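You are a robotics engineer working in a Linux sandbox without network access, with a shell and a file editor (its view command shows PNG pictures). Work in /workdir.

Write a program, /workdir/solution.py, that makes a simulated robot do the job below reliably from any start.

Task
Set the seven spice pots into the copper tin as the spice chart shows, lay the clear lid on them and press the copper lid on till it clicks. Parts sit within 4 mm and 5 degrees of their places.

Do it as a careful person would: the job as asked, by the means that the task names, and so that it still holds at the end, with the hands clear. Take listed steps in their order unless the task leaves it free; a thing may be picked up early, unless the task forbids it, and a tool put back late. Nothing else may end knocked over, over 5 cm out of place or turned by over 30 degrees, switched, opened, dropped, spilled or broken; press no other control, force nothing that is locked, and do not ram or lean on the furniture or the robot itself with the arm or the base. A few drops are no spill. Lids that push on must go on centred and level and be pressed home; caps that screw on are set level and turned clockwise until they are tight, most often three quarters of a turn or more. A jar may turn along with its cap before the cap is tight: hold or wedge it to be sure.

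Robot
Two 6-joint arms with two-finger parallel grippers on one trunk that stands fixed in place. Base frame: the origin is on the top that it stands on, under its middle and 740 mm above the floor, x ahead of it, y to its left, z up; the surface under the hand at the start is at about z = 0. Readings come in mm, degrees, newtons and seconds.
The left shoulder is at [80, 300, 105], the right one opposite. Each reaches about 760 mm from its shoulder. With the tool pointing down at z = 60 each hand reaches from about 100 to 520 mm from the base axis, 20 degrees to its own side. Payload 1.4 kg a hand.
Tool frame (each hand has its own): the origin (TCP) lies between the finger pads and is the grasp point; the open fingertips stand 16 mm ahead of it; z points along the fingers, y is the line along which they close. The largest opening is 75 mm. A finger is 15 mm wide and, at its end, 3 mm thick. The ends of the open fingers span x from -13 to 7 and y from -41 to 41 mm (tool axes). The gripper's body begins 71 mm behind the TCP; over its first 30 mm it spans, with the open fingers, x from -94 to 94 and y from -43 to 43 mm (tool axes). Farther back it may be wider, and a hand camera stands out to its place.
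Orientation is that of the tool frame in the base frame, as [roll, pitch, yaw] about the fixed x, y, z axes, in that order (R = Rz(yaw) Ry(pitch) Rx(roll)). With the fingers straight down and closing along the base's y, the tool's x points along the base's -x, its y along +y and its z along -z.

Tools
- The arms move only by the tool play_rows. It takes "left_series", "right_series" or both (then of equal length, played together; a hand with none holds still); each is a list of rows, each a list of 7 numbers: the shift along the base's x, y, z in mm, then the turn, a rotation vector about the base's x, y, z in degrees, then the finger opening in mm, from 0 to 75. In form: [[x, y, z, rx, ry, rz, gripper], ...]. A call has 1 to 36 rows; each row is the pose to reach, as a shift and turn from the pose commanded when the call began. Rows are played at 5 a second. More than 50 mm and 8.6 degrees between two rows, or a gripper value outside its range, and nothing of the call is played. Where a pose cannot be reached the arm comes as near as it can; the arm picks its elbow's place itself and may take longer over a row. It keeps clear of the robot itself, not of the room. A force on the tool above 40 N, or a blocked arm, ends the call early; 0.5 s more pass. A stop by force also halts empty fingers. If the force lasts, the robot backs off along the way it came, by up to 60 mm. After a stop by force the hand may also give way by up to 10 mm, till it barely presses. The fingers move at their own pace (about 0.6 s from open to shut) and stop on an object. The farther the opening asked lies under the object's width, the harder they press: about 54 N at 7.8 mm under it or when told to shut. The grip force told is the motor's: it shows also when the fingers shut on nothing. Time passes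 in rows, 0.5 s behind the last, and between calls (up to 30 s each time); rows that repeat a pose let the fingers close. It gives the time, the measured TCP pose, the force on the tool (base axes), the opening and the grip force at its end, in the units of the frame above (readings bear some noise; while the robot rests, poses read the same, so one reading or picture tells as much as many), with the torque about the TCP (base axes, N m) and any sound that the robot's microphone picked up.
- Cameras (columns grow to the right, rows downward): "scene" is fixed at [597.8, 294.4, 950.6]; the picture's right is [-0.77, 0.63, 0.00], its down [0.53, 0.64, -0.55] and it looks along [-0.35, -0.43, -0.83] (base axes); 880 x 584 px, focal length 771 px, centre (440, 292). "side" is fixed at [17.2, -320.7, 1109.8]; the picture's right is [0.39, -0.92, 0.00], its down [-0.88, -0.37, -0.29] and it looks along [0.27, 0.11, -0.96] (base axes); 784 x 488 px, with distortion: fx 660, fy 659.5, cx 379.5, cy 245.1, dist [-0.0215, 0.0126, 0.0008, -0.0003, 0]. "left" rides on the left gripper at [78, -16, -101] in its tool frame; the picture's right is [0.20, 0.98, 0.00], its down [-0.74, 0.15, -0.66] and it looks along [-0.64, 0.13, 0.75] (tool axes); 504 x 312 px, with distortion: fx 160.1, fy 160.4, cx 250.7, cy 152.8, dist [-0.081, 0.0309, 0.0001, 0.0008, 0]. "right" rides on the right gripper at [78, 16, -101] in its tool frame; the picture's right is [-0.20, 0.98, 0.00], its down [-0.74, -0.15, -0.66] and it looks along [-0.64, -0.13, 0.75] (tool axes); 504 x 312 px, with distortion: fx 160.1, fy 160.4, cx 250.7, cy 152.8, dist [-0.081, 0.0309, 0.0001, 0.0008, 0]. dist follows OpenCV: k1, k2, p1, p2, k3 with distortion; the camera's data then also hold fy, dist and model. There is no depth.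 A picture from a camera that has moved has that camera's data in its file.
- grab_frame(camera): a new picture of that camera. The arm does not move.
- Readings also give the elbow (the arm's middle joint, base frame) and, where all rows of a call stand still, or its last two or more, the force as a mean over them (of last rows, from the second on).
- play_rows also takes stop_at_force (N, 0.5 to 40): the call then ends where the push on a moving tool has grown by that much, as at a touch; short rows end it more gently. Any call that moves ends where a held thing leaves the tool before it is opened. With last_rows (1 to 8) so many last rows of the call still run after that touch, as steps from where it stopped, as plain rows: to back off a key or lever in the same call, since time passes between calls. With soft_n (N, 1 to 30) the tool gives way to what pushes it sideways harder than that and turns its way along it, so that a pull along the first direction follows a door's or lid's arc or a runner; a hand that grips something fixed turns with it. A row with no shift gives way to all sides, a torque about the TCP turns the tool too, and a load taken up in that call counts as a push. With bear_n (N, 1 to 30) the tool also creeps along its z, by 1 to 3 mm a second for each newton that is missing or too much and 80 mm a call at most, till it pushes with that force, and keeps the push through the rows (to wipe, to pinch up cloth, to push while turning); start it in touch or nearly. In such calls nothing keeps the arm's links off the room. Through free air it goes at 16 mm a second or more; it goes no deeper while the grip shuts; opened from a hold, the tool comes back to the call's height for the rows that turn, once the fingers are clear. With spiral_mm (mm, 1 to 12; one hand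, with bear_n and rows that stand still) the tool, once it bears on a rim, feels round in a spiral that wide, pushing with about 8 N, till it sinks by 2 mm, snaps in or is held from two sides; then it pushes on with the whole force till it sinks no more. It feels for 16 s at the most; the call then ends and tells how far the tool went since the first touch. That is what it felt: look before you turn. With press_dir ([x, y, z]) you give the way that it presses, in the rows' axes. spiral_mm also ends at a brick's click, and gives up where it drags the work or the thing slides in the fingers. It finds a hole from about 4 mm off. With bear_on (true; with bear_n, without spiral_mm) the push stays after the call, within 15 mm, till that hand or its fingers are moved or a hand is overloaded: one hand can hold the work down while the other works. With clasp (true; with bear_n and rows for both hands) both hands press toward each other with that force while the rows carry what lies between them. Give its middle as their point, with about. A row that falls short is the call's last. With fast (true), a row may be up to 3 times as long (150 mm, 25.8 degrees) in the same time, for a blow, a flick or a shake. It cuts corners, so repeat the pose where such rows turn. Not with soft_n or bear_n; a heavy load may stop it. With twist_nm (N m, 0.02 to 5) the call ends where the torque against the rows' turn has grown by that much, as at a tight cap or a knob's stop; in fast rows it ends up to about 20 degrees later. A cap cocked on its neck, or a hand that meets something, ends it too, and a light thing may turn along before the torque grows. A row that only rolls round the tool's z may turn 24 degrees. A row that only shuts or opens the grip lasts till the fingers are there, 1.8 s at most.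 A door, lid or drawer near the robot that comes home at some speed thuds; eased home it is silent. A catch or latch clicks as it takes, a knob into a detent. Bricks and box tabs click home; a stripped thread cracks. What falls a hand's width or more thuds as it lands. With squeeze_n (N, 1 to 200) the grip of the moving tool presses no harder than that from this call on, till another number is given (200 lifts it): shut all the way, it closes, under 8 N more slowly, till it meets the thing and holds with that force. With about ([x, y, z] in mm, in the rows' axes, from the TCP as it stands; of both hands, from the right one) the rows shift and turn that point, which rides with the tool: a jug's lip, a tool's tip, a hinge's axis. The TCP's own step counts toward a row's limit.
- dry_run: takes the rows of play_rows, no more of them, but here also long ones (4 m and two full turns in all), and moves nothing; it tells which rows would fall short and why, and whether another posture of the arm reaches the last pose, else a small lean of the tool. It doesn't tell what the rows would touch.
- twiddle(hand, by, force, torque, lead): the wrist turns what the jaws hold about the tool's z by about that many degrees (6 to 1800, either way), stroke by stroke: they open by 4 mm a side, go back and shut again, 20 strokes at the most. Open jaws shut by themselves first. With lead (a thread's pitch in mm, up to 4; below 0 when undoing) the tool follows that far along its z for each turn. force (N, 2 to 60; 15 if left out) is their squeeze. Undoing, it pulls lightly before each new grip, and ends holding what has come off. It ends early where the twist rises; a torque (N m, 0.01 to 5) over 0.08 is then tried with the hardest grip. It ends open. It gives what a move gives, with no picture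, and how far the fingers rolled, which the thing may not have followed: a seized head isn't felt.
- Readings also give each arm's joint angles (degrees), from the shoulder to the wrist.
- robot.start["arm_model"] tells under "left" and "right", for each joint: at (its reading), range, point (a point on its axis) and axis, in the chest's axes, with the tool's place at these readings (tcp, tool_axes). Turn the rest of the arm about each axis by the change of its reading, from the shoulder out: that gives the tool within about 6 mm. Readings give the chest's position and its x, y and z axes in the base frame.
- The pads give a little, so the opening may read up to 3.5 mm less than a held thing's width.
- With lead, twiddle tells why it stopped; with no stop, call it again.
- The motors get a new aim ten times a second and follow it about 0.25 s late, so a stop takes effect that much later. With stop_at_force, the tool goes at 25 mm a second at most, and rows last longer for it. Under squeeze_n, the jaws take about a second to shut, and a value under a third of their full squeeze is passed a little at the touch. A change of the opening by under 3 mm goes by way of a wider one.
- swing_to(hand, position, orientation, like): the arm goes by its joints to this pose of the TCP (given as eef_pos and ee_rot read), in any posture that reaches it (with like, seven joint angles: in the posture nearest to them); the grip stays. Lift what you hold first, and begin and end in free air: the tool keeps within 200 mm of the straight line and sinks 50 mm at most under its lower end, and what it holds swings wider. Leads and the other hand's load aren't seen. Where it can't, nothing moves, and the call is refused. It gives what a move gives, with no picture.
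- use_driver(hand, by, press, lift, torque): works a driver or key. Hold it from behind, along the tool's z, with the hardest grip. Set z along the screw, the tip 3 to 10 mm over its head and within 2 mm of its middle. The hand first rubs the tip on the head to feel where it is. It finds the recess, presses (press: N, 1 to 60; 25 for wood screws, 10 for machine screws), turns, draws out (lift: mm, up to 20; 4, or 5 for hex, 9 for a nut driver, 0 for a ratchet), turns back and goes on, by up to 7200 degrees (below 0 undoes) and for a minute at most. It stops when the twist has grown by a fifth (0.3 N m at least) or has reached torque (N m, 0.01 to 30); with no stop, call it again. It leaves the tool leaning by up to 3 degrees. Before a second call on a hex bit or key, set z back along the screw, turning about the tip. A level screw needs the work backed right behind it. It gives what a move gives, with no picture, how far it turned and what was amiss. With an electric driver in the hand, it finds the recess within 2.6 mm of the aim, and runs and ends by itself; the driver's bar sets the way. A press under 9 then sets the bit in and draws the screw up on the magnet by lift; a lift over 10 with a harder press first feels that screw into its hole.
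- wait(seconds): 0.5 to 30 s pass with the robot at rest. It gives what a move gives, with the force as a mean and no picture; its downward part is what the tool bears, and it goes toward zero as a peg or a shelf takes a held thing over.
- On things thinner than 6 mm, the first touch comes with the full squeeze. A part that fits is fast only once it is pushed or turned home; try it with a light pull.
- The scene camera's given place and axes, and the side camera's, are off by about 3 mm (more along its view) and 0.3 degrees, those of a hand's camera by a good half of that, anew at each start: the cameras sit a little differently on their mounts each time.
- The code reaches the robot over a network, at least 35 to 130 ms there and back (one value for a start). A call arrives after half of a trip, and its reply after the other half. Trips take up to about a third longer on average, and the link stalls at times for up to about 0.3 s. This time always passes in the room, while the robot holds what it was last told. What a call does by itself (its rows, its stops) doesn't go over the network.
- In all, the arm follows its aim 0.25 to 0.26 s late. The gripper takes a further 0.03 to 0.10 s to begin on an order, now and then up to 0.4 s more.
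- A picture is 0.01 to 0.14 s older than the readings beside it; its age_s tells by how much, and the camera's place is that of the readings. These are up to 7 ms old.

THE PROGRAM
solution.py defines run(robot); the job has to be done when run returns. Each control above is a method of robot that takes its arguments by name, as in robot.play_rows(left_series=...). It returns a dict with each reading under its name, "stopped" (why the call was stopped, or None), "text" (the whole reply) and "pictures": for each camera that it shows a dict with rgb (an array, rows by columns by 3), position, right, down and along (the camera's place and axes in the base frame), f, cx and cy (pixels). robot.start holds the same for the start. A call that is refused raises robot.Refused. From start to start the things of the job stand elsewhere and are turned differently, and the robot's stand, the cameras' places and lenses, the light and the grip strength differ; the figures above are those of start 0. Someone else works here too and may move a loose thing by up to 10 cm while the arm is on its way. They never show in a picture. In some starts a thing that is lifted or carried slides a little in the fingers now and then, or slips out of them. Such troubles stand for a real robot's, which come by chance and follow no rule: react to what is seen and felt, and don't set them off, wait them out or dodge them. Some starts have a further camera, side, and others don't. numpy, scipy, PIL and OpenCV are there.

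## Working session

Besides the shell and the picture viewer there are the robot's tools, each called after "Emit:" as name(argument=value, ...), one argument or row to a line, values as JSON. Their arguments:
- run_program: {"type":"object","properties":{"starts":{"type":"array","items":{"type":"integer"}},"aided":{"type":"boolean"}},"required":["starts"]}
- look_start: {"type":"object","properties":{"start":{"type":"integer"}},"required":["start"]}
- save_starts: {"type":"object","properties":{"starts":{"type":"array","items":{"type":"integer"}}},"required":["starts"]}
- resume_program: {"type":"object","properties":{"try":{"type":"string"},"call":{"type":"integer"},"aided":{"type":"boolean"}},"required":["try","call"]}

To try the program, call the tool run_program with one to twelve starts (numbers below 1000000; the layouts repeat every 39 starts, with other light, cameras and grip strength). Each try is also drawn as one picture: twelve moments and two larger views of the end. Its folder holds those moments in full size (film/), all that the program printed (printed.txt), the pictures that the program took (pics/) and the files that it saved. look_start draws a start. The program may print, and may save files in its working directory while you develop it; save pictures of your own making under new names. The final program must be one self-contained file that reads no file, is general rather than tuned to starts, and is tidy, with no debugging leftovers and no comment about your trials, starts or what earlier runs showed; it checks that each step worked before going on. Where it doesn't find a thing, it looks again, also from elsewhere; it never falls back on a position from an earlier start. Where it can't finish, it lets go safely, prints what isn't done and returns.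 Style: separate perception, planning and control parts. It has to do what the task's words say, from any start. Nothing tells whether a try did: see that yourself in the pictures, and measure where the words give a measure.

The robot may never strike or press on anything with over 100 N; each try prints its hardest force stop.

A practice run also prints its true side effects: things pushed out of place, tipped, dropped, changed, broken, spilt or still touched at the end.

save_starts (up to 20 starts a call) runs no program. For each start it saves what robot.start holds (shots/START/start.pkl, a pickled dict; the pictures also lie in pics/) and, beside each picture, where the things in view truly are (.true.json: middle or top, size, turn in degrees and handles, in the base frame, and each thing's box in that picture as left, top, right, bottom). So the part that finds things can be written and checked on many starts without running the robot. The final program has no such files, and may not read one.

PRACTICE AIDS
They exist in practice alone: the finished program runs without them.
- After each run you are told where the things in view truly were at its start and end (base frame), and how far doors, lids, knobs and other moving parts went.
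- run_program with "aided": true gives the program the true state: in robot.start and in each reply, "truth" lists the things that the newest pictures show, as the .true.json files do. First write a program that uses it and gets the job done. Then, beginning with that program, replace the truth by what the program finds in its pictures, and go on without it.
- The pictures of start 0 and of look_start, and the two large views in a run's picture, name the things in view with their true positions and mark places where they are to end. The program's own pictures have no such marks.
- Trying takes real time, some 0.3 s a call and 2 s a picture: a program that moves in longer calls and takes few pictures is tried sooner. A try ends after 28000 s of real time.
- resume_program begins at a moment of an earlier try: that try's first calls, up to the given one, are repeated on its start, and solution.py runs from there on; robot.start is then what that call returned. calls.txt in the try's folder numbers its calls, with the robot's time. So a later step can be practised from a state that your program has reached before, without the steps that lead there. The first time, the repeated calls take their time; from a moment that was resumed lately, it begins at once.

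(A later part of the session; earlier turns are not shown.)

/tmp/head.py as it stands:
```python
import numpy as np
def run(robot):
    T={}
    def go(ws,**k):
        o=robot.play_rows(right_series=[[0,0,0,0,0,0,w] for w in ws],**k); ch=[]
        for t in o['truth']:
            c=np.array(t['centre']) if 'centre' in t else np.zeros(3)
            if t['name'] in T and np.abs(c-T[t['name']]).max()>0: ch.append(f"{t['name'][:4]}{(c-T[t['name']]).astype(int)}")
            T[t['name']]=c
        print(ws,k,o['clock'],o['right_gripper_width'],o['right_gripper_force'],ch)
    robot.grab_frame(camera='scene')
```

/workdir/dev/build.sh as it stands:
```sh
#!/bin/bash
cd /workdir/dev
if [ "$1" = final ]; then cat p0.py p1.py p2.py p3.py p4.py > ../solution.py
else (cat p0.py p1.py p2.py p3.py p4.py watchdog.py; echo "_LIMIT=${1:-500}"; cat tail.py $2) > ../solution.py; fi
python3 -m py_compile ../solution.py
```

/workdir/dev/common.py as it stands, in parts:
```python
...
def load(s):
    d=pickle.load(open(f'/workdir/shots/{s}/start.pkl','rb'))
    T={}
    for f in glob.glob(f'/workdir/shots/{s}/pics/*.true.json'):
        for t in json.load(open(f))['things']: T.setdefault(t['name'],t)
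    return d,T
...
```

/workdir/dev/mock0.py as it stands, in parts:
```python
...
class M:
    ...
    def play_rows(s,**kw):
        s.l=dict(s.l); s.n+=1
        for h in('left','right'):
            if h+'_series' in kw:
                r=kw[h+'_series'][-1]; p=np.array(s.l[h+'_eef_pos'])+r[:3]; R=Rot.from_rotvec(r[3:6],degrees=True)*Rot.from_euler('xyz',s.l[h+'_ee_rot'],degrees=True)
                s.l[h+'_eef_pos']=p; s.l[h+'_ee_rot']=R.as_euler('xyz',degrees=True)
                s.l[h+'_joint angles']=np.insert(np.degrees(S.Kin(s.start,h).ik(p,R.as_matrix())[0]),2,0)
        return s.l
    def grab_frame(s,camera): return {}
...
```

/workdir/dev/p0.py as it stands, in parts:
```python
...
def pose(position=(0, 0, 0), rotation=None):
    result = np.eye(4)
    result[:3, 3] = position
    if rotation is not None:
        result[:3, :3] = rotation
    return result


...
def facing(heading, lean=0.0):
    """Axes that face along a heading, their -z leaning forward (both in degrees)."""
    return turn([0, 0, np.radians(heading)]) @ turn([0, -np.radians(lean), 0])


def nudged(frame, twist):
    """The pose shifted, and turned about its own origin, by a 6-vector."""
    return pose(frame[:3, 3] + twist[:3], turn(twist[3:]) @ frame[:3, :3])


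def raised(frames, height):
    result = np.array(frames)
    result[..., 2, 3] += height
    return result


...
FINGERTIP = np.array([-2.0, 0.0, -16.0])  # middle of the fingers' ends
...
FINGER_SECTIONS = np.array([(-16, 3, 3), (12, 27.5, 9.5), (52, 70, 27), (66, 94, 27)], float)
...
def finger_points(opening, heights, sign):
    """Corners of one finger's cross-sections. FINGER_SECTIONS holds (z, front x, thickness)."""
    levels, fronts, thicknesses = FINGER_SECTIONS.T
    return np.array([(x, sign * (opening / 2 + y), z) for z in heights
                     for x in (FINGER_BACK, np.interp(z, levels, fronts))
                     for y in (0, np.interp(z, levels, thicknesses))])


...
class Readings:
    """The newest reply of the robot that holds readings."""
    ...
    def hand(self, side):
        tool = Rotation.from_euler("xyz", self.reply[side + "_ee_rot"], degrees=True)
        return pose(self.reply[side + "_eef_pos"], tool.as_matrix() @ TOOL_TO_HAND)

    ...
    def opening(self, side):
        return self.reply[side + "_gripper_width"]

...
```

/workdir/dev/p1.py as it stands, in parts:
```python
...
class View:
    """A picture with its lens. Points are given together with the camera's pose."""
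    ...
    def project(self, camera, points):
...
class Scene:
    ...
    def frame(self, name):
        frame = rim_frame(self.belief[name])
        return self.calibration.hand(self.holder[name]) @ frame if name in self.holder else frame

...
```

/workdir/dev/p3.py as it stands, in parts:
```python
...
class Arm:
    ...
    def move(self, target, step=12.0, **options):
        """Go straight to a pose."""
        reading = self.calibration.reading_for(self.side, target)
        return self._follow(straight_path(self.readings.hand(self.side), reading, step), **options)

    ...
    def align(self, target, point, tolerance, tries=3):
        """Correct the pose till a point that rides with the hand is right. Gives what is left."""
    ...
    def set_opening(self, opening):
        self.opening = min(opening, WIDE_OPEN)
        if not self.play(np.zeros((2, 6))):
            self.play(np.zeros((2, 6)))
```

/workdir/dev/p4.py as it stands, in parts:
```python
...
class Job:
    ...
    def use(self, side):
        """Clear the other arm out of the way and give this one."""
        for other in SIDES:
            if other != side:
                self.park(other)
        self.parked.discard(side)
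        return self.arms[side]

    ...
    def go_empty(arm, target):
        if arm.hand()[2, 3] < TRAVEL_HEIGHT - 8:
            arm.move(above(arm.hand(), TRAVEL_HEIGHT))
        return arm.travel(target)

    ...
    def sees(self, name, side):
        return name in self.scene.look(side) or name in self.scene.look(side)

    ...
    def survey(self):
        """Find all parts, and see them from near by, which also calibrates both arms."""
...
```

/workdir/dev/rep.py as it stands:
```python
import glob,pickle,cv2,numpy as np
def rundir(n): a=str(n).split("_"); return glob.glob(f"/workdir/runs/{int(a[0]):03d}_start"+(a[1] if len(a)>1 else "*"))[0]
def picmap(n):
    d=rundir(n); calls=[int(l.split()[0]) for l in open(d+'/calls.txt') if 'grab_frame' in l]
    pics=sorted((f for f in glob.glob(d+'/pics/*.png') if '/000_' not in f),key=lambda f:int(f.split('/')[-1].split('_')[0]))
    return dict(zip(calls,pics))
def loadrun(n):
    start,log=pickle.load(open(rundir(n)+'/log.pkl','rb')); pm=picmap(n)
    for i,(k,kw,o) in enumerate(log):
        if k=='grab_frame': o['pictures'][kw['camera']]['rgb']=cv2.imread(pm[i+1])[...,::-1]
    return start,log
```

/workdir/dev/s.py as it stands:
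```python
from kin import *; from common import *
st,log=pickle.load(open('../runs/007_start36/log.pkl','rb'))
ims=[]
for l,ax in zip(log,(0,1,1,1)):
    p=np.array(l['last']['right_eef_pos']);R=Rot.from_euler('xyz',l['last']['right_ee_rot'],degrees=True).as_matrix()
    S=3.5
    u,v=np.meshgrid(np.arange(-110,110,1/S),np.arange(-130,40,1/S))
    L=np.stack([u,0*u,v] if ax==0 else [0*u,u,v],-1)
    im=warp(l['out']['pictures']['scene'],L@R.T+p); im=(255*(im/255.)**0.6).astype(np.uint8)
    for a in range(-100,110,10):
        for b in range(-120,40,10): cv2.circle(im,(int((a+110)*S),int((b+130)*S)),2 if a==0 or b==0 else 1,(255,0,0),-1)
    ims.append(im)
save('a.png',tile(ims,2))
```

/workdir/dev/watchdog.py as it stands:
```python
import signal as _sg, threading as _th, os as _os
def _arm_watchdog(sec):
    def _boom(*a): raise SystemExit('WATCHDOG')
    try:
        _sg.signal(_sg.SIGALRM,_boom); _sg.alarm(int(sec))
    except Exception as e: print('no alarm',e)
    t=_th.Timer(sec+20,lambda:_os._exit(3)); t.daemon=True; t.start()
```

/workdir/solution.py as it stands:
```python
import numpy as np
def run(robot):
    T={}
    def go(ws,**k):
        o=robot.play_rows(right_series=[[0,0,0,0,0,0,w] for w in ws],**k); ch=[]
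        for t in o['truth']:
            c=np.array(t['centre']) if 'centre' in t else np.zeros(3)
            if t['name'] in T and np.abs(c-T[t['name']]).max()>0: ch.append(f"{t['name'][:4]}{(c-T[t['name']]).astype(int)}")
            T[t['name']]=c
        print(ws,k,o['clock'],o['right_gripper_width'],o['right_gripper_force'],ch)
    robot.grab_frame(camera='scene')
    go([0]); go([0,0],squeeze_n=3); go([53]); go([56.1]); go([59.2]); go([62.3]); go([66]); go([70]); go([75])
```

Emit:
resume_program(
  try="014_start10",
  call=230,
  aided=true,
)

```text
start 10: the program ran to its end; ended at 294 s after 10 calls; force stops 0; side effects: spice tin is still touched; fennel pot is still touched; dry mango pot is still touched; picture: runs/017_start10/film.png
truly, at the start (base frame, mm): copper spice tin middle [290.0, 0.0, 33.0], turned -90.0 degrees; salt pot middle [118.0, -109.0, 18.0], turned 0.0 degrees; turmeric pot middle [372.0, 150.0, 28.0], turned -90.0 degrees; chilli pot middle [432.0, 63.0, 28.0], turned 90.0 degrees; fennel pot middle [126.0, 42.0, 18.0], turned -98.0 degrees; mustard pot middle [343.0, -170.0, 28.0], turned 108.0 degrees; dry mango pot middle [118.0, 181.0, 18.0], turned -91.0 degrees; cumin pot middle [437.0, -171.0, 28.0], turned 116.0 degrees; clear inner lid middle [323.0, 351.0, 19.0], turned 11.0 degrees; copper window lid middle [326.0, -333.0, 32.0], turned 2.0 degrees; saffron napkin middle [596.0, 391.0, 18.0], its own corners [[677.0, 476.0, 1.0], [582.0, 444.0, 1.0], [526.0, 393.0, 1.0], [648.0, 309.0, 2.0]], 30% lying open; red checked tea towel middle [409.0, -545.0, 27.0], its own corners [[535.0, -581.0, 5.0], [433.0, -544.0, 1.0], [270.0, -505.0, 3.0], [407.0, -472.0, 1.0]], 18% lying open; teak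 board middle [330.0, 0.0, 5.0], turned -90.0 degrees; spice chart middle [620.0, -51.0, 133.0], turned -90.0 degrees
truly, at the end (base frame, mm): copper spice tin middle [291.0, 0.0, 33.0], turned -91.0 degrees; salt pot middle [291.0, 1.0, 32.0], turned -25.0 degrees; turmeric pot middle [343.0, 26.0, 32.0], turned -88.0 degrees; chilli pot middle [343.0, -29.0, 32.0], turned -176.0 degrees; fennel pot middle [296.0, -58.0, 32.0], turned 17.0 degrees; mustard pot middle [240.0, -28.0, 32.0], turned -156.0 degrees; dry mango pot middle [244.0, 35.0, 32.0], turned -81.0 degrees; cumin pot middle [294.0, 60.0, 32.0], turned 149.0 degrees; clear inner lid middle [323.0, 351.0, 19.0], turned 11.0 degrees; copper window lid middle [326.0, -333.0, 32.0], turned 2.0 degrees; teak board middle [330.0, 0.0, 5.0], turned -90.0 degrees; saffron napkin middle [596.0, 391.0, 18.0], its own corners [[677.0, 476.0, 1.0], [582.0, 444.0, 1.0], [526.0, 393.0, 1.0], [648.0, 309.0, 2.0]], 30% lying open; spice chart middle [620.0, -51.0, 133.0], turned -90.0 degrees
[0] {} 285.4 54.2 54.5 []
[0, 0] {'squeeze_n': 3} 286.4 55.2 5.7 ['must[1 0 0]']
[53] {} 287.3 55.2 6.4 ['must[0 1 0]']
[56.1] {} 289.1 55.2 5.2 ['chil[1 1 0]', 'fenn[ 4 -2  0]', 'must[ 0 -1  0]', 'dry [3 4 0]']
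[59.2] {} 289.9 59.2 0.1 []
[62.3] {} 291.3 62.0 0.2 []
[66] {} 292.1 66.0 0.0 []
[70] {} 293.4 70.1 0.1 []
[75] {} 294.3 75.0 0.1 ['chil[1 1 0]', 'fenn[2 1 0]', 'dry [1 1 0]', 'cumi[2 1 0]']
```

```bash
cd /workdir; (cat /tmp/head.py; echo "    go([0,0],squeeze_n=3); go([59.5]); go([63]); go([66.5]); go([70]); go([75])") > solution.py
```

```text
(no output)
```

Emit:
resume_program(
  try="014_start10",
  call=230,
  aided=true,
)

```text
start 10: the program ran to its end; ended at 292 s after 7 calls; force stops 0; side effects: spice tin is still touched; picture: runs/018_start10/film.png
truly, at the start (base frame, mm): copper spice tin middle [290.0, 0.0, 33.0], turned -90.0 degrees; salt pot middle [118.0, -109.0, 18.0], turned 0.0 degrees; turmeric pot middle [372.0, 150.0, 28.0], turned -90.0 degrees; chilli pot middle [432.0, 63.0, 28.0], turned 90.0 degrees; fennel pot middle [126.0, 42.0, 18.0], turned -98.0 degrees; mustard pot middle [343.0, -170.0, 28.0], turned 108.0 degrees; dry mango pot middle [118.0, 181.0, 18.0], turned -91.0 degrees; cumin pot middle [437.0, -171.0, 28.0], turned 116.0 degrees; clear inner lid middle [323.0, 351.0, 19.0], turned 11.0 degrees; copper window lid middle [326.0, -333.0, 32.0], turned 2.0 degrees; saffron napkin middle [596.0, 391.0, 18.0], its own corners [[677.0, 476.0, 1.0], [582.0, 444.0, 1.0], [526.0, 393.0, 1.0], [648.0, 309.0, 2.0]], 30% lying open; red checked tea towel middle [409.0, -545.0, 27.0], its own corners [[535.0, -581.0, 5.0], [433.0, -544.0, 1.0], [270.0, -505.0, 3.0], [407.0, -472.0, 1.0]], 18% lying open; teak board middle [330.0, 0.0, 5.0], turned -90.0 degrees; spice chart middle [620.0, -51.0, 133.0], turned -90.0 degrees
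truly, at the end (base frame, mm): copper spice tin middle [291.0, 0.0, 33.0], turned -91.0 degrees; salt pot middle [291.0, 0.0, 32.0], turned -25.0 degrees; turmeric pot middle [343.0, 27.0, 32.0], turned -87.0 degrees; chilli pot middle [343.0, -29.0, 32.0], turned -176.0 degrees; fennel pot middle [296.0, -58.0, 32.0], turned 16.0 degrees; mustard pot middle [240.0, -27.0, 32.0], turned -156.0 degrees; dry mango pot middle [244.0, 35.0, 32.0], turned -79.0 degrees; cumin pot middle [294.0, 59.0, 32.0], turned 148.0 degrees; clear inner lid middle [323.0, 351.0, 19.0], turned 11.0 degrees; copper window lid middle [326.0, -333.0, 32.0], turned 2.0 degrees; teak board middle [330.0, 0.0, 5.0], turned -90.0 degrees; saffron napkin middle [596.0, 391.0, 18.0], its own corners [[677.0, 476.0, 1.0], [582.0, 444.0, 1.0], [526.0, 393.0, 1.0], [648.0, 309.0, 2.0]], 30% lying open; spice chart middle [620.0, -51.0, 133.0], turned -90.0 degrees
[0, 0] {'squeeze_n': 3} 285.6 55.2 6.2 []
[59.5] {} 287.1 58.6 0.0 ['fenn[ 3 -1  0]', 'dry [3 3 0]']
[63] {} 288.2 62.6 0.1 []
[66.5] {} 289.5 66.7 0.0 []
[70] {} 290.9 69.4 0.1 ['salt[ 0 -1  0]', 'chil[1 0 0]', 'fenn[ 1 -1  0]']
[75] {} 291.7 74.4 0.1 ['turm[0 1 0]', 'chil[1 2 0]', 'fenn[2 1 0]', 'dry [1 2 0]', 'cumi[2 0 0]']
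```

```bash
cd /workdir; (cat /tmp/head.py; echo "    go([20,35,45,50,55,59]); go([50,50]); go([66]); go([47,47]); go([66]); go([44,44]); go([66]); go([0,0]); go([66]); go([75])") > solution.py
```

```text
(no output)
```

Emit:
resume_program(
  try="014_start10",
  call=230,
  aided=true,
)

```text
start 10: the program ran to its end; ended at 298 s after 11 calls; force stops 0; side effects: spice tin is still touched; fennel pot is still touched; picture: runs/019_start10/film.png
truly, at the start (base frame, mm): copper spice tin middle [290.0, 0.0, 33.0], turned -90.0 degrees; salt pot middle [118.0, -109.0, 18.0], turned 0.0 degrees; turmeric pot middle [372.0, 150.0, 28.0], turned -90.0 degrees; chilli pot middle [432.0, 63.0, 28.0], turned 90.0 degrees; fennel pot middle [126.0, 42.0, 18.0], turned -98.0 degrees; mustard pot middle [343.0, -170.0, 28.0], turned 108.0 degrees; dry mango pot middle [118.0, 181.0, 18.0], turned -91.0 degrees; cumin pot middle [437.0, -171.0, 28.0], turned 116.0 degrees; clear inner lid middle [323.0, 351.0, 19.0], turned 11.0 degrees; copper window lid middle [326.0, -333.0, 32.0], turned 2.0 degrees; saffron napkin middle [596.0, 391.0, 18.0], its own corners [[677.0, 476.0, 1.0], [582.0, 444.0, 1.0], [526.0, 393.0, 1.0], [648.0, 309.0, 2.0]], 30% lying open; red checked tea towel middle [409.0, -545.0, 27.0], its own corners [[535.0, -581.0, 5.0], [433.0, -544.0, 1.0], [270.0, -505.0, 3.0], [407.0, -472.0, 1.0]], 18% lying open; teak board middle [330.0, 0.0, 5.0], turned -90.0 degrees; spice chart middle [620.0, -51.0, 133.0], turned -90.0 degrees
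truly, at the end (base frame, mm): copper spice tin middle [291.0, 0.0, 33.0], turned -91.0 degrees; salt pot middle [291.0, 0.0, 32.0], turned -25.0 degrees; turmeric pot middle [343.0, 27.0, 32.0], turned -88.0 degrees; chilli pot middle [343.0, -29.0, 32.0], turned -176.0 degrees; fennel pot middle [296.0, -58.0, 32.0], turned 14.0 degrees; mustard pot middle [242.0, -28.0, 32.0], turned -152.0 degrees; dry mango pot middle [244.0, 35.0, 32.0], turned -78.0 degrees; cumin pot middle [294.0, 59.0, 32.0], turned 150.0 degrees; clear inner lid middle [323.0, 351.0, 19.0], turned 11.0 degrees; copper window lid middle [326.0, -333.0, 32.0], turned 2.0 degrees; teak board middle [330.0, 0.0, 5.0], turned -90.0 degrees; saffron napkin middle [596.0, 391.0, 18.0], its own corners [[677.0, 476.0, 1.0], [582.0, 444.0, 1.0], [526.0, 393.0, 1.0], [648.0, 309.0, 2.0]], 30% lying open; spice chart middle [620.0, -51.0, 133.0], turned -90.0 degrees
[20, 35, 45, 50, 55, 59] {} 286.8 58.9 0.1 []
[50, 50] {} 288.5 53.9 32.3 ['must[ 1 -1  0]']
[66] {} 289.6 66.0 0.1 []
[47, 47] {} 291.3 53.9 53.3 []
[66] {} 292.3 65.7 0.1 []
[44, 44] {} 293.6 53.9 54.7 []
[66] {} 294.6 65.7 0.0 []
[0, 0] {} 296.3 53.9 54.1 []
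[66] {} 297.4 65.7 0.0 []
[75] {} 298.2 74.7 0.0 ['salt[ 0 -1  0]', 'turm[0 1 0]', 'chil[1 2 0]', 'fenn[2 1 0]', 'dry [2 1 0]', 'cumi[2 0 0]']
```

```bash
cd /workdir/dev; tail -1 ../runs/014_start10/log.txt; tail -1 ../runs/015_start10/log.txt; grep -B9 "PROBE 28 11 60" ../runs/015_start10/log.txt | cut -c1-170; cat p0.py p1.py p2.py p3.py p4.py > s.py; cat > fo.py <<'E'
import sys
from rep import *
from s import *
ims=[]
for a in sys.argv[1:]:
    r,n=a.split(':'); n=int(n); start,log=pickle.load(open(rundir(r)+'/log.pkl','rb'))
    k,kw,o=log[n-1]; side=kw['camera']; p=o['pictures'][side]; im=cv2.imread(picmap(r)[n]); p['rgb']=im[...,::-1]
    last=[x for k,_,x in log[:n] if k=='play_rows'][-1]; R=Readings(last); v=View(p); cam=np.linalg.inv(R.hand(side))@v.nominal
    S=4; big=cv2.resize((255*(im/255.)**.6).astype(np.uint8),None,fx=S,fy=S,interpolation=cv2.INTER_CUBIC)
    for sg in (1,-1):
        P=finger_points(R.opening(side),FINGER_SECTIONS[:,0],sg); px=((v.project(cam,P)+.5)*S-.5).reshape(4,4,2)
        for j in range(4): cv2.polylines(big,[px[:,j].round().astype(np.int32)],False,[(0,255,0),(0,255,255),(255,0,0),(0,0,255)][j],1)
    ims.append(big[80*S:220*S,120*S:385*S])
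cv2.imwrite('/workdir/pics/out.png',np.vstack(ims))
E
python3 fo.py 14_10:229 14_10:234
```

```text
mount [-2.5  0.2  0.4] [ 0.3 -0.8 -1.7]
mount [-1.   0.8  0.3] [-0.9 -0.5  0.8]
  268 t380.1 l n4 [-51.6  -4.5   7.9  -0.1   0.3  -0.1  75. ] [368.1, 132.3, 91.5] F [1.7, -0.4, -0.3] w 75.0 
  269 look left tin,tur 
PROBE 28 11 210 [-36.1 -22.   12. ] [-2.3 -2.2  0. ] -0.6 -0.3
  270 t381.7 l n4 [-44.6 -29.9  -7.4  -0.7  -0.3  -0.   10. ] [321.4, 104.1, 82.8] F [1.8, -0.2, -0.9] w 9.6 
  271 t383.1 l n4 [  2.1  -2.2 -21.7  -0.4  -0.2  -0.   10. ] [324.3, 101.4, 63.3] F [-0.4, 0.5, 0.4] w 9.6 
  272 t385.6 l n9 [11.3  8.9 -2.4  0.5  0.4 -0.2 10. ] [334.7, 110.1, 59.6] F [-2.0, 1.0, 0.1] w 9.6 
  273 t387.0 l n4 [-11.2  -7.7  24.5   0.1  -0.1  -0.2  10. ] [324.4, 101.9, 83.5] F [0.4, -0.3, -1.0] w 9.6 
  274 t388.4 l n4 [40.3 29.3  8.   0.6 -0.1  0.4 75. ] [365.9, 131.3, 92.8] F [-1.8, 0.7, -0.1] w 74.4 
  275 look left tin,tur 
PROBE 28 11 60 [18.5 32.4 12.3] [1.4 1.8 0. ] -1.8 -1.8
```

View /workdir/pics/out.png

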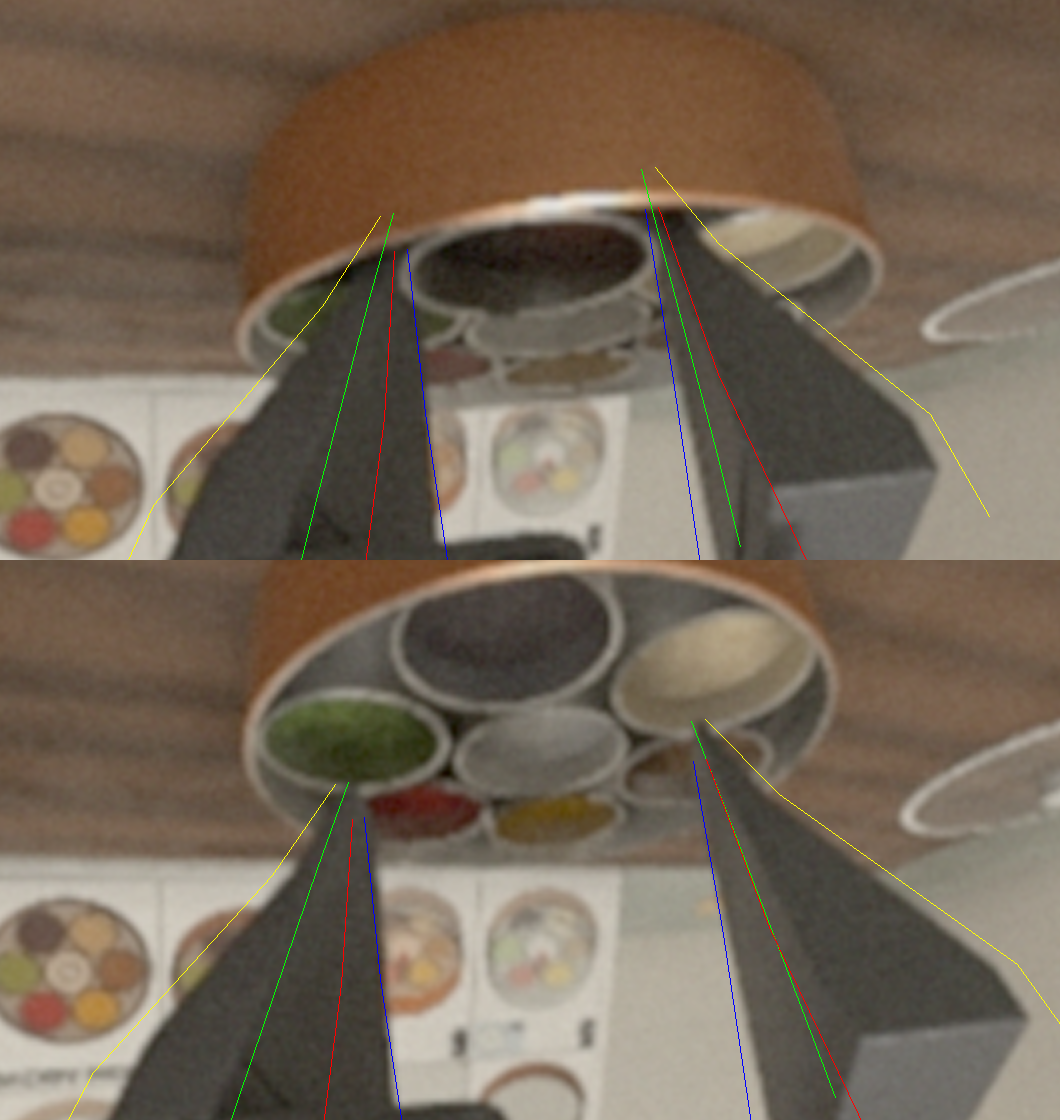

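```bash
cd /workdir; cat > /tmp/head.py <<'E'
import numpy as np
def run(robot):
    T={}
    def note(o):
        ch=[]
        for t in o['truth']:
            if not ('pot' in t['name'] or 'tin' in t['name']): continue
            c=np.r_[t['centre'],t.get('yaw',t.get('turn',0))]
            if t['name'] in T and np.abs(c-T[t['name']]).max()>0: ch.append(f"{t['name'][:4]}{(c-T[t['name']]).astype(int)}")
            T[t['name']]=c
        return ch
    def go(ws,d=(0,0,0),**k):
        o=robot.play_rows(right_series=[[*d,0,0,0,w] for w in ws],**k)
        print(ws,d,k,o['clock'],o['right_gripper_width'],o['right_gripper_force'],o['right_eef_pos'],note(o))
    note(robot.grab_frame(camera='scene'))
E
(cat /tmp/head.py; echo "    go([0,0],(-2.6,-1.4,0)); go([59.5]); go([63]); go([66.5]); go([70]); go([0,0]); go([0,0],(4.4,2.4,0)); go([59.5]); go([63]); go([66.5]); go([70])") > solution.py
```

```text
(no output)
```

Emit:
resume_program(
  try="014_start10",
  call=230,
  aided=true,
)

```text
start 10: the program ran to its end; ended at 297 s after 12 calls; force stops 0; side effects: fennel pot is still touched; dry mango pot is still touched; picture: runs/020_start10/film.png
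truly, at the start (base frame, mm): copper spice tin middle [290.0, 0.0, 33.0], turned -90.0 degrees; salt pot middle [118.0, -109.0, 18.0], turned 0.0 degrees; turmeric pot middle [372.0, 150.0, 28.0], turned -90.0 degrees; chilli pot middle [432.0, 63.0, 28.0], turned 90.0 degrees; fennel pot middle [126.0, 42.0, 18.0], turned -98.0 degrees; mustard pot middle [343.0, -170.0, 28.0], turned 108.0 degrees; dry mango pot middle [118.0, 181.0, 18.0], turned -91.0 degrees; cumin pot middle [437.0, -171.0, 28.0], turned 116.0 degrees; clear inner lid middle [323.0, 351.0, 19.0], turned 11.0 degrees; copper window lid middle [326.0, -333.0, 32.0], turned 2.0 degrees; saffron napkin middle [596.0, 391.0, 18.0], its own corners [[677.0, 476.0, 1.0], [582.0, 444.0, 1.0], [526.0, 393.0, 1.0], [648.0, 309.0, 2.0]], 30% lying open; red checked tea towel middle [409.0, -545.0, 27.0], its own corners [[535.0, -581.0, 5.0], [433.0, -544.0, 1.0], [270.0, -505.0, 3.0], [407.0, -472.0, 1.0]], 18% lying open; teak board middle [330.0, 0.0, 5.0], turned -90.0 degrees; spice chart middle [620.0, -51.0, 133.0], turned -90.0 degrees
truly, at the end (base frame, mm): copper spice tin middle [291.0, 0.0, 33.0], turned -91.0 degrees; salt pot middle [291.0, 0.0, 32.0], turned -25.0 degrees; turmeric pot middle [342.0, 26.0, 32.0], turned -88.0 degrees; chilli pot middle [342.0, -30.0, 32.0], turned -175.0 degrees; fennel pot middle [295.0, -59.0, 32.0], turned 12.0 degrees; mustard pot middle [241.0, -27.0, 32.0], turned -156.0 degrees; dry mango pot middle [243.0, 35.0, 32.0], turned -77.0 degrees; cumin pot middle [293.0, 59.0, 32.0], turned 149.0 degrees; clear inner lid middle [323.0, 351.0, 19.0], turned 11.0 degrees; copper window lid middle [326.0, -333.0, 32.0], turned 2.0 degrees; teak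 board middle [330.0, 0.0, 5.0], turned -90.0 degrees; saffron napkin middle [596.0, 391.0, 18.0], its own corners [[677.0, 476.0, 1.0], [582.0, 444.0, 1.0], [526.0, 393.0, 1.0], [648.0, 309.0, 2.0]], 30% lying open; spice chart middle [620.0, -51.0, 133.0], turned -90.0 degrees
[0, 0] (-2.6, -1.4, 0) {} 285.6 54.2 54.5 [231.7, -25.7, 52.1] ['must[1 0 0 0]']
[59.5] (0, 0, 0) {} 286.6 59.2 0.0 [231.7, -25.6, 51.9] ['salt[ 0 -1  0  0]', 'fenn[ 2 -1  0  1]', 'must[-1  0  0  0]', 'dry [ 2  3  0 -5]']
[63] (0, 0, 0) {} 288.0 63.2 0.1 [231.6, -25.9, 51.7] []
[66.5] (0, 0, 0) {} 288.8 66.3 0.1 [232.2, -25.7, 51.6] []
[70] (0, 0, 0) {} 290.1 70.1 0.1 [232.5, -25.3, 51.9] ['turm[-1  0  0  0]', 'chil[1 0 0 1]', 'fenn[ 2 -1  0  0]', 'dry [ 0  1  0 -1]', 'cumi[-1  0  0  0]']
[0, 0] (0, 0, 0) {} 291.9 54.2 53.3 [232.1, -25.6, 51.5] ['must[ 0 -1  0  0]']
[0, 0] (4.4, 2.4, 0) {} 292.9 54.2 53.8 [234.9, -24.7, 51.6] ['must[2 2 0 0]']
[59.5] (0, 0, 0) {} 293.9 59.2 0.1 [235.3, -24.6, 51.2] ['chil[ 0  1  0 -1]', 'fenn[0 0 0 2]', 'dry [ 1  1  0 -2]', 'cumi[2 0 0 1]']
[63] (0, 0, 0) {} 294.8 63.2 0.2 [234.8, -24.9, 51.1] []
[66.5] (0, 0, 0) {} 295.6 66.3 0.1 [234.8, -24.6, 51.1] []
[70] (0, 0, 0) {} 296.9 70.1 0.0 [234.8, -24.6, 51.1] ['fenn[1 0 0 1]', 'dry [ 0  0  0 -1]']
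```

```bash
cd /workdir/dev; cat > e6.py <<'E'

def _probe(j):
    j.survey(); sc=j.scene; arm=j.use('right'); f=sc.frame('cumin'); R=facing(88,0)
    h=pose(f[:3,3]-[0,0,11]-R@FINGERTIP,R)
    j.go_empty(arm,raised(h,55)); j.sees('cumin','right')
    f=sc.frame('cumin'); h=pose(f[:3,3]-[0,0,11]-R@FINGERTIP,R)
    arm.move(raised(h,20)); arm.align(raised(h,20),FINGERTIP,1.5); arm.move(h,5); arm.align(h,FINGERTIP,1.2)
    arm.set_opening(0)
    X=lambda n:np.array(j.robot.truth[n+' pot']['centre'])
    def slide(d): arm.move(nudged(arm.hand(),np.r_[-d,0,0,0,0,0]),2)
    slide(28)
    def go(ws,**k):
        arm.opening=ws[-1]; t=sc.readings.reply['clock']
        sc.readings.reply=o=j.robot.play_rows(right_series=[[0,0,0,0,0,0,w] for w in ws],**k)
        return round(o['clock']-t,1),o['right_gripper_width'],o['right_gripper_force']
    for g,k,ws in ((0,200,[59.5]),(50,200,[59.5]),(47,200,[59.5]),(0,20,[59.5]),(52,200,[59.5]),(0,200,[62]),(0,200,[64]),(0,200,[68]),(50,200,[57.5]),(40,200,[59.5])):
        a=go([g,g],squeeze_n=k); slide(9); m=X('mustard'); c=X('cumin')
        b=go(ws); print(g,k,ws,a,b,c-m,X('mustard')-m,X('cumin')-c)
    arm.move(raised(arm.hand(),50))
Job.carry_out=_probe
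E
./build.sh 300 e6.py
```

```text
(no output)
```

Emit:
run_program(
  starts=[10],
  aided=true,
)

```text
start 10: the program ran to its end; ended at 106 s after 65 calls; force stops 0; side effects: none; picture: runs/021_start10/film.png
truly, at the start (base frame, mm): copper spice tin middle [290.0, 0.0, 33.0], turned -90.0 degrees; salt pot middle [118.0, -109.0, 18.0], turned 0.0 degrees; turmeric pot middle [372.0, 150.0, 28.0], turned -90.0 degrees; chilli pot middle [432.0, 63.0, 28.0], turned 90.0 degrees; fennel pot middle [126.0, 42.0, 18.0], turned -98.0 degrees; mustard pot middle [343.0, -170.0, 28.0], turned 108.0 degrees; dry mango pot middle [118.0, 181.0, 18.0], turned -91.0 degrees; cumin pot middle [437.0, -171.0, 28.0], turned 116.0 degrees; clear inner lid middle [323.0, 351.0, 19.0], turned 11.0 degrees; copper window lid middle [326.0, -333.0, 32.0], turned 2.0 degrees; saffron napkin middle [596.0, 391.0, 18.0], its own corners [[677.0, 476.0, 1.0], [582.0, 444.0, 1.0], [526.0, 393.0, 1.0], [648.0, 309.0, 2.0]], 30% lying open; red checked tea towel middle [409.0, -545.0, 27.0], its own corners [[535.0, -581.0, 5.0], [433.0, -544.0, 1.0], [270.0, -505.0, 3.0], [407.0, -472.0, 1.0]], 18% lying open; teak board middle [330.0, 0.0, 5.0], turned -90.0 degrees; spice chart middle [620.0, -51.0, 133.0], turned -90.0 degrees
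truly, at the end (base frame, mm): copper spice tin middle [290.0, 0.0, 33.0], turned -90.0 degrees; salt pot middle [118.0, -109.0, 18.0], turned 0.0 degrees; turmeric pot middle [372.0, 150.0, 28.0], turned -90.0 degrees; chilli pot middle [432.0, 63.0, 28.0], turned 90.0 degrees; fennel pot middle [126.0, 42.0, 18.0], turned -98.0 degrees; mustard pot middle [251.0, -166.0, 28.0], turned 114.0 degrees; dry mango pot middle [118.0, 181.0, 18.0], turned -91.0 degrees; cumin pot middle [320.0, -174.0, 28.0], turned 115.0 degrees; clear inner lid middle [323.0, 351.0, 19.0], turned 11.0 degrees; copper window lid middle [326.0, -333.0, 32.0], turned 2.0 degrees; red checked tea towel middle [409.0, -545.0, 27.0], its own corners [[535.0, -581.0, 5.0], [433.0, -544.0, 1.0], [270.0, -505.0, 3.0], [407.0, -472.0, 1.0]], 18% lying open; saffron napkin middle [596.0, 391.0, 18.0], its own corners [[677.0, 476.0, 1.0], [582.0, 444.0, 1.0], [526.0, 393.0, 1.0], [648.0, 309.0, 2.0]], 30% lying open; teak board middle [330.0, 0.0, 5.0], turned -90.0 degrees
0 200 [59.5] (1.1, 53.3, 54.0) (1.0, 59.5, 0.0) [61. -2.  0.] [-8.  0.  0.] [0. 0. 0.]
50 200 [59.5] (2.0, 53.6, 32.5) (1.0, 59.5, 0.1) [60. -2.  0.] [-8. -1.  0.] [0. 0. 0.]
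47 200 [59.5] (1.8, 53.3, 52.8) (1.1, 59.5, 0.1) [60. -1.  0.] [-9.  0.  0.] [0. 0. 0.]
0 20 [59.5] (1.4, 53.9, 16.3) (1.1, 59.8, 0.0) [61. -1.  0.] [-7.  1.  0.] [-1.  0.  0.]
52 200 [59.5] (1.0, 53.9, 17.3) (1.0, 59.8, 0.0) [61. -3.  0.] [-10.   0.   0.] [-1.  0.  0.]
0 200 [62] (1.3, 53.3, 54.1) (1.2, 62.3, 0.0) [60. -4.  0.] [-8.  1.  0.] [-1.  1.  0.]
0 200 [64] (1.3, 53.3, 53.4) (1.0, 64.5, 0.1) [60. -5.  0.] [-10.   0.   0.] [0. 0. 0.]
0 200 [68] (1.8, 53.3, 54.4) (1.0, 68.5, 0.1) [60. -5.  0.] [-9.  1.  0.] [0. 0. 0.]
50 200 [57.5] (2.0, 53.6, 32.6) (1.3, 57.7, 0.0) [61. -6.  0.] [-8.  0.  0.] [0. 0. 0.]
40 200 [59.5] (1.3, 53.6, 53.9) (1.0, 59.5, 0.1) [60. -7.  0.] [-9.  1.  0.] [0. 0. 0.]
real 98 cpu 7
```

```bash
cd /workdir/dev; python3 - <<'E'
s=open('e6.py').read()
i=s.index("    def go(ws"); 
s=s[:i]+'''    def go(rows,**k):
        rows=[[0,0,0,0,0,0,r] if np.isscalar(r) else [0,0,r[0],0,0,0,r[1]] for r in rows]
        t=sc.readings.reply['clock']
        if k.get('tw'): o=j.robot.twiddle(hand='right',by=6); print(o['text'][:200])
        else: o=j.robot.play_rows(right_series=rows,**k)
        sc.readings.reply=o; arm.opening=rows[-1][-1]
        return round(o['clock']-t,1),o['right_gripper_width'],o['right_gripper_force']
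    z=arm.hand()[2,3]
    def slide(d):
        h=nudged(arm.hand(),np.r_[-d,(X('mustard')-X('cumin'))[1],0,0,0,0]); h[2,3]=z; arm.move(h,2)
    for ws,k in (([(2,59.5)],{}),([(1,59.5),(2,59.5),(3,59.5)],{}),([(1,50),(2,54),(3,55),(3.5,56),(4,57),(4.5,58),(5,59)],{}),([(2,59.5)],{'fast':True}),([59.5,59.5],{'bear_n':1}),([62],{'tw':1})):
        a=go([0,0]); slide(9); m=X('mustard'); c=X('cumin')
        b=go(ws,**k); j.robot.wait(seconds=0.5); print(k,ws,a,b,c-m,X('mustard')-m,X('cumin')-c)
    for w in (63,67):
        go([0,0]); a=go([59]); slide(12); m=X('mustard'); c=X('cumin')
        b=go([w]); print('free',a,b,c-m,X('mustard')-m,X('cumin')-c)
    arm.move(raised(arm.hand(),50))
Job.carry_out=_probe
'''
open('e6.py','w').write(s)
E
./build.sh 300 e6.py
```

```text
(no output)
```

Emit:
run_program(
  starts=[10],
  aided=true,
)

```text
start 10: the program ran to its end; ended at 108 s after 65 calls; force stops 0; side effects: none; picture: runs/022_start10/film.png
truly, at the start (base frame, mm): copper spice tin middle [290.0, 0.0, 33.0], turned -90.0 degrees; salt pot middle [118.0, -109.0, 18.0], turned 0.0 degrees; turmeric pot middle [372.0, 150.0, 28.0], turned -90.0 degrees; chilli pot middle [432.0, 63.0, 28.0], turned 90.0 degrees; fennel pot middle [126.0, 42.0, 18.0], turned -98.0 degrees; mustard pot middle [343.0, -170.0, 28.0], turned 108.0 degrees; dry mango pot middle [118.0, 181.0, 18.0], turned -91.0 degrees; cumin pot middle [437.0, -171.0, 28.0], turned 116.0 degrees; clear inner lid middle [323.0, 351.0, 19.0], turned 11.0 degrees; copper window lid middle [326.0, -333.0, 32.0], turned 2.0 degrees; saffron napkin middle [596.0, 391.0, 18.0], its own corners [[677.0, 476.0, 1.0], [582.0, 444.0, 1.0], [526.0, 393.0, 1.0], [648.0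, 309.0, 2.0]], 30% lying open; red checked tea towel middle [409.0, -545.0, 27.0], its own corners [[535.0, -581.0, 5.0], [433.0, -544.0, 1.0], [270.0, -505.0, 3.0], [407.0, -472.0, 1.0]], 18% lying open; teak board middle [330.0, 0.0, 5.0], turned -90.0 degrees; spice chart middle [620.0, -51.0, 133.0], turned -90.0 degrees
truly, at the end (base frame, mm): copper spice tin middle [290.0, 0.0, 33.0], turned -90.0 degrees; salt pot middle [118.0, -109.0, 18.0], turned 0.0 degrees; turmeric pot middle [372.0, 150.0, 28.0], turned -90.0 degrees; chilli pot middle [432.0, 63.0, 28.0], turned 90.0 degrees; fennel pot middle [126.0, 42.0, 18.0], turned -98.0 degrees; mustard pot middle [261.0, -169.0, 28.0], turned 114.0 degrees; dry mango pot middle [118.0, 181.0, 18.0], turned -91.0 degrees; cumin pot middle [333.0, -169.0, 28.0], turned 108.0 degrees; clear inner lid middle [323.0, 351.0, 19.0], turned 11.0 degrees; copper window lid middle [326.0, -333.0, 32.0], turned 2.0 degrees; red checked tea towel middle [409.0, -545.0, 27.0], its own corners [[535.0, -581.0, 5.0], [433.0, -544.0, 1.0], [270.0, -505.0, 3.0], [407.0, -472.0, 1.0]], 18% lying open; saffron napkin middle [596.0, 391.0, 18.0], its own corners [[677.0, 476.0, 1.0], [582.0, 444.0, 1.0], [526.0, 393.0, 1.0], [648.0, 309.0, 2.0]], 30% lying open; teak board middle [330.0, 0.0, 5.0], turned -90.0 degrees
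{} [(2, 59.5)] (1.0, 53.6, 53.7) (1.4, 59.5, 0.0) [61.  0.  1.] [-8.  0.  0.] [ 0.  0. -1.]
{} [(1, 59.5), (2, 59.5), (3, 59.5)] (2.8, 53.6, 53.8) (1.2, 59.5, 0.0) [63.  0.  0.] [-10.  -2.   0.] [-2.  0.  0.]
{} [(1, 50), (2, 54), (3, 55), (3.5, 56), (4, 57), (4.5, 58), (5, 59)] (2.4, 53.6, 54.1) (2.5, 59.5, 0.1) [66.  2.  1.] [-7.  0.  0.] [-7. -2. -1.]
{'fast': True} [(2, 59.5)] (2.4, 53.6, 53.9) (1.4, 59.5, 0.2) [62.  0.  1.] [-6. -1.  0.] [-1.  0. -1.]
{'bear_n': 1} [59.5, 59.5] (2.6, 53.6, 54.0) (1.3, 59.5, 0.1) [62.  1.  1.] [-9.  1.  0.] [-5. -1. -1.]
clock: 89.4
left_eef_pos: [277.9, 340.6, 192.1]
left_ee_rot: [178.9, 17.5, -168.8]
left_ft_force: [0.8, 0.6, 0.7]
left_mean force: [-0.15, -0.11, -0.01]
left_torque: [0.01, 0.02, -0.02]
left_gripper_w
{'tw': 1} [62] (2.8, 53.6, 53.8) (4.6, 69.1, 0.0) [62.  0.  1.] [-16.   1.   0.] [-9.  1. -1.]
free (1.2, 58.6, 0.0) (1.1, 62.6, 0.2) [66.  0.  0.] [-3.  0.  0.] [0. 0. 0.]
free (1.2, 58.6, 0.1) (1.0, 66.7, 0.0) [66.  1.  0.] [-6.  1.  0.] [0. 0. 0.]
real 83 cpu 5
```

```bash
cd /workdir/dev; python3 - <<'E'
s=open('e6.py').read()
i=s.index("    for ws,k in"); 
s=s[:i]+'''    z+=1.5
    for back,g,w in ((0,0,59.5),(6,0,59.5),(7,0,59.5),(9,0,59.5),(6,50,59.5),(7,52,59.5),(6,53,59.5),(7,50,57.5),(0,53,58.5)):
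        a=go([g,g]); slide(15); c0=X('cumin')-X('mustard'); slide(-back); m=X('mustard'); c=X('cumin')
        b=go([w]); print(back,g,w,a,b,c0,c-m,X('mustard')-m,X('cumin')-c)
    arm.move(raised(arm.hand(),50))
Job.carry_out=_probe
'''
open('e6.py','w').write(s)
E
./build.sh 300 e6.py
```

```text
(no output)
```

Emit:
run_program(
  starts=[10],
  aided=true,
)

```text
start 10: the program ran to its end; ended at 116 s after 67 calls; force stops 0; side effects: none; picture: runs/023_start10/film.png
truly, at the start (base frame, mm): copper spice tin middle [290.0, 0.0, 33.0], turned -90.0 degrees; salt pot middle [118.0, -109.0, 18.0], turned 0.0 degrees; turmeric pot middle [372.0, 150.0, 28.0], turned -90.0 degrees; chilli pot middle [432.0, 63.0, 28.0], turned 90.0 degrees; fennel pot middle [126.0, 42.0, 18.0], turned -98.0 degrees; mustard pot middle [343.0, -170.0, 28.0], turned 108.0 degrees; dry mango pot middle [118.0, 181.0, 18.0], turned -91.0 degrees; cumin pot middle [437.0, -171.0, 28.0], turned 116.0 degrees; clear inner lid middle [323.0, 351.0, 19.0], turned 11.0 degrees; copper window lid middle [326.0, -333.0, 32.0], turned 2.0 degrees; saffron napkin middle [596.0, 391.0, 18.0], its own corners [[677.0, 476.0, 1.0], [582.0, 444.0, 1.0], [526.0, 393.0, 1.0], [648.0, 309.0, 2.0]], 30% lying open; red checked tea towel middle [409.0, -545.0, 27.0], its own corners [[535.0, -581.0, 5.0], [433.0, -544.0, 1.0], [270.0, -505.0, 3.0], [407.0, -472.0, 1.0]], 18% lying open; teak board middle [330.0, 0.0, 5.0], turned -90.0 degrees; spice chart middle [620.0, -51.0, 133.0], turned -90.0 degrees
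truly, at the end (base frame, mm): copper spice tin middle [290.0, 0.0, 33.0], turned -90.0 degrees; salt pot middle [118.0, -109.0, 18.0], turned 0.0 degrees; turmeric pot middle [372.0, 150.0, 28.0], turned -90.0 degrees; chilli pot middle [432.0, 63.0, 28.0], turned 90.0 degrees; fennel pot middle [126.0, 42.0, 18.0], turned -98.0 degrees; mustard pot middle [261.0, -172.0, 28.0], turned 119.0 degrees; dry mango pot middle [118.0, 181.0, 18.0], turned -91.0 degrees; cumin pot middle [324.0, -171.0, 28.0], turned 114.0 degrees; clear inner lid middle [323.0, 351.0, 19.0], turned 11.0 degrees; copper window lid middle [326.0, -333.0, 32.0], turned 2.0 degrees; red checked tea towel middle [409.0, -545.0, 27.0], its own corners [[535.0, -581.0, 5.0], [433.0, -544.0, 1.0], [270.0, -505.0, 3.0], [407.0, -472.0, 1.0]], 18% lying open; saffron napkin middle [596.0, 391.0, 18.0], its own corners [[677.0, 476.0, 1.0], [582.0, 444.0, 1.0], [526.0, 393.0, 1.0], [648.0, 309.0, 2.0]], 30% lying open; teak board middle [330.0, 0.0, 5.0], turned -90.0 degrees
0 0 59.5 (1.0, 53.3, 53.7) (1.3, 59.5, 0.1) [61. -1.  0.] [61.  0.  1.] [-7.  0.  0.] [ 0.  0. -1.]
6 0 59.5 (1.8, 53.6, 54.4) (1.1, 59.5, 0.3) [60.  1.  0.] [63.  2.  1.] [-6.  0.  0.] [ 0.  0. -1.]
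7 0 59.5 (1.2, 53.6, 54.0) (1.0, 59.5, 0.1) [60. -1.  0.] [60. -1.  0.] [-6.  0.  0.] [3. 1. 0.]
9 0 59.5 (1.2, 53.6, 54.2) (1.0, 59.5, 0.1) [61. -1.  1.] [62.  0.  0.] [-6.  0.  0.] [0. 0. 0.]
6 50 59.5 (1.8, 53.6, 31.4) (1.4, 59.8, 0.0) [61. -1.  0.] [62.  1.  1.] [-7.  0.  0.] [ 0.  0. -1.]
7 52 59.5 (1.2, 53.9, 20.8) (1.0, 58.9, 0.1) [60. -2.  0.] [65.  2.  1.] [-1.  0.  0.] [ 0.  0. -1.]
6 53 59.5 (1.8, 54.2, 11.3) (1.4, 59.2, 0.0) [60. -1.  0.] [60. -1.  0.] [-7.  0.  0.] [0. 0. 0.]
7 50 57.5 (1.6, 53.6, 36.3) (1.3, 57.7, 0.0) [60. -2.  0.] [64.  2.  1.] [-2.  0.  0.] [ 0.  0. -1.]
0 53 58.5 (1.2, 54.2, 7.7) (1.0, 58.3, 0.2) [61.  0.  0.] [61.  0.  0.] [-4. -1.  0.] [-1.  0.  0.]
real 102 cpu 6
```

```bash
cd /workdir/dev; ls ../shots | wc -l; cat > fm.py <<'E'
import glob,pickle
from s import *
from scipy.optimize import least_squares
np.set_printoptions(precision=2,suppress=True,linewidth=200)
D=[]
for f in sorted(glob.glob('/workdir/shots/*/start.pkl'),key=lambda f:int(f.split('/')[-2])):
    st=pickle.load(open(f,'rb')); R=Readings(st)
    for side in SIDES:
        v=View(st['pictures'][side]); D.append((f.split('/')[-2],side,v,np.linalg.inv(R.hand(side))@v.nominal,R.opening(side)))
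if __name__=='__main__':
    print(np.array([d[3][:3,3] for d in D[:8]]),np.array([d[2].focal for d in D[:8]]))
    ims=[]
    for n,side,v,cam,w in D[:4]:
        S=2.4; big=cv2.resize((255*(v.rgb[...,::-1]/255.)**.6).astype(np.uint8),None,fx=S,fy=S,interpolation=cv2.INTER_CUBIC)
        ims.append(big[int(100*S):int(290*S),int(90*S):int(414*S)])
    cv2.imwrite('/workdir/pics/out.png',np.vstack([np.hstack(ims[:2]),np.hstack(ims[2:])]))
E
python3 fm.py
```

```text
39
[[-77.73  15.11  99.69]
 [-77.21 -15.75 101.14]
 [-76.91  16.85  99.68]
 [-78.25 -15.74 101.16]
 [-78.48  16.19  99.79]
 [-77.65 -16.46 101.36]
 [-78.74  16.64  99.33]
 [-77.78 -16.52 101.21]] [[160.1 160.4]
 [160.1 160.4]
 [160.1 160.4]
 [160.1 160.4]
 [160.1 160.4]
 [160.1 160.4]
 [160.1 160.4]
 [160.1 160.4]]
```

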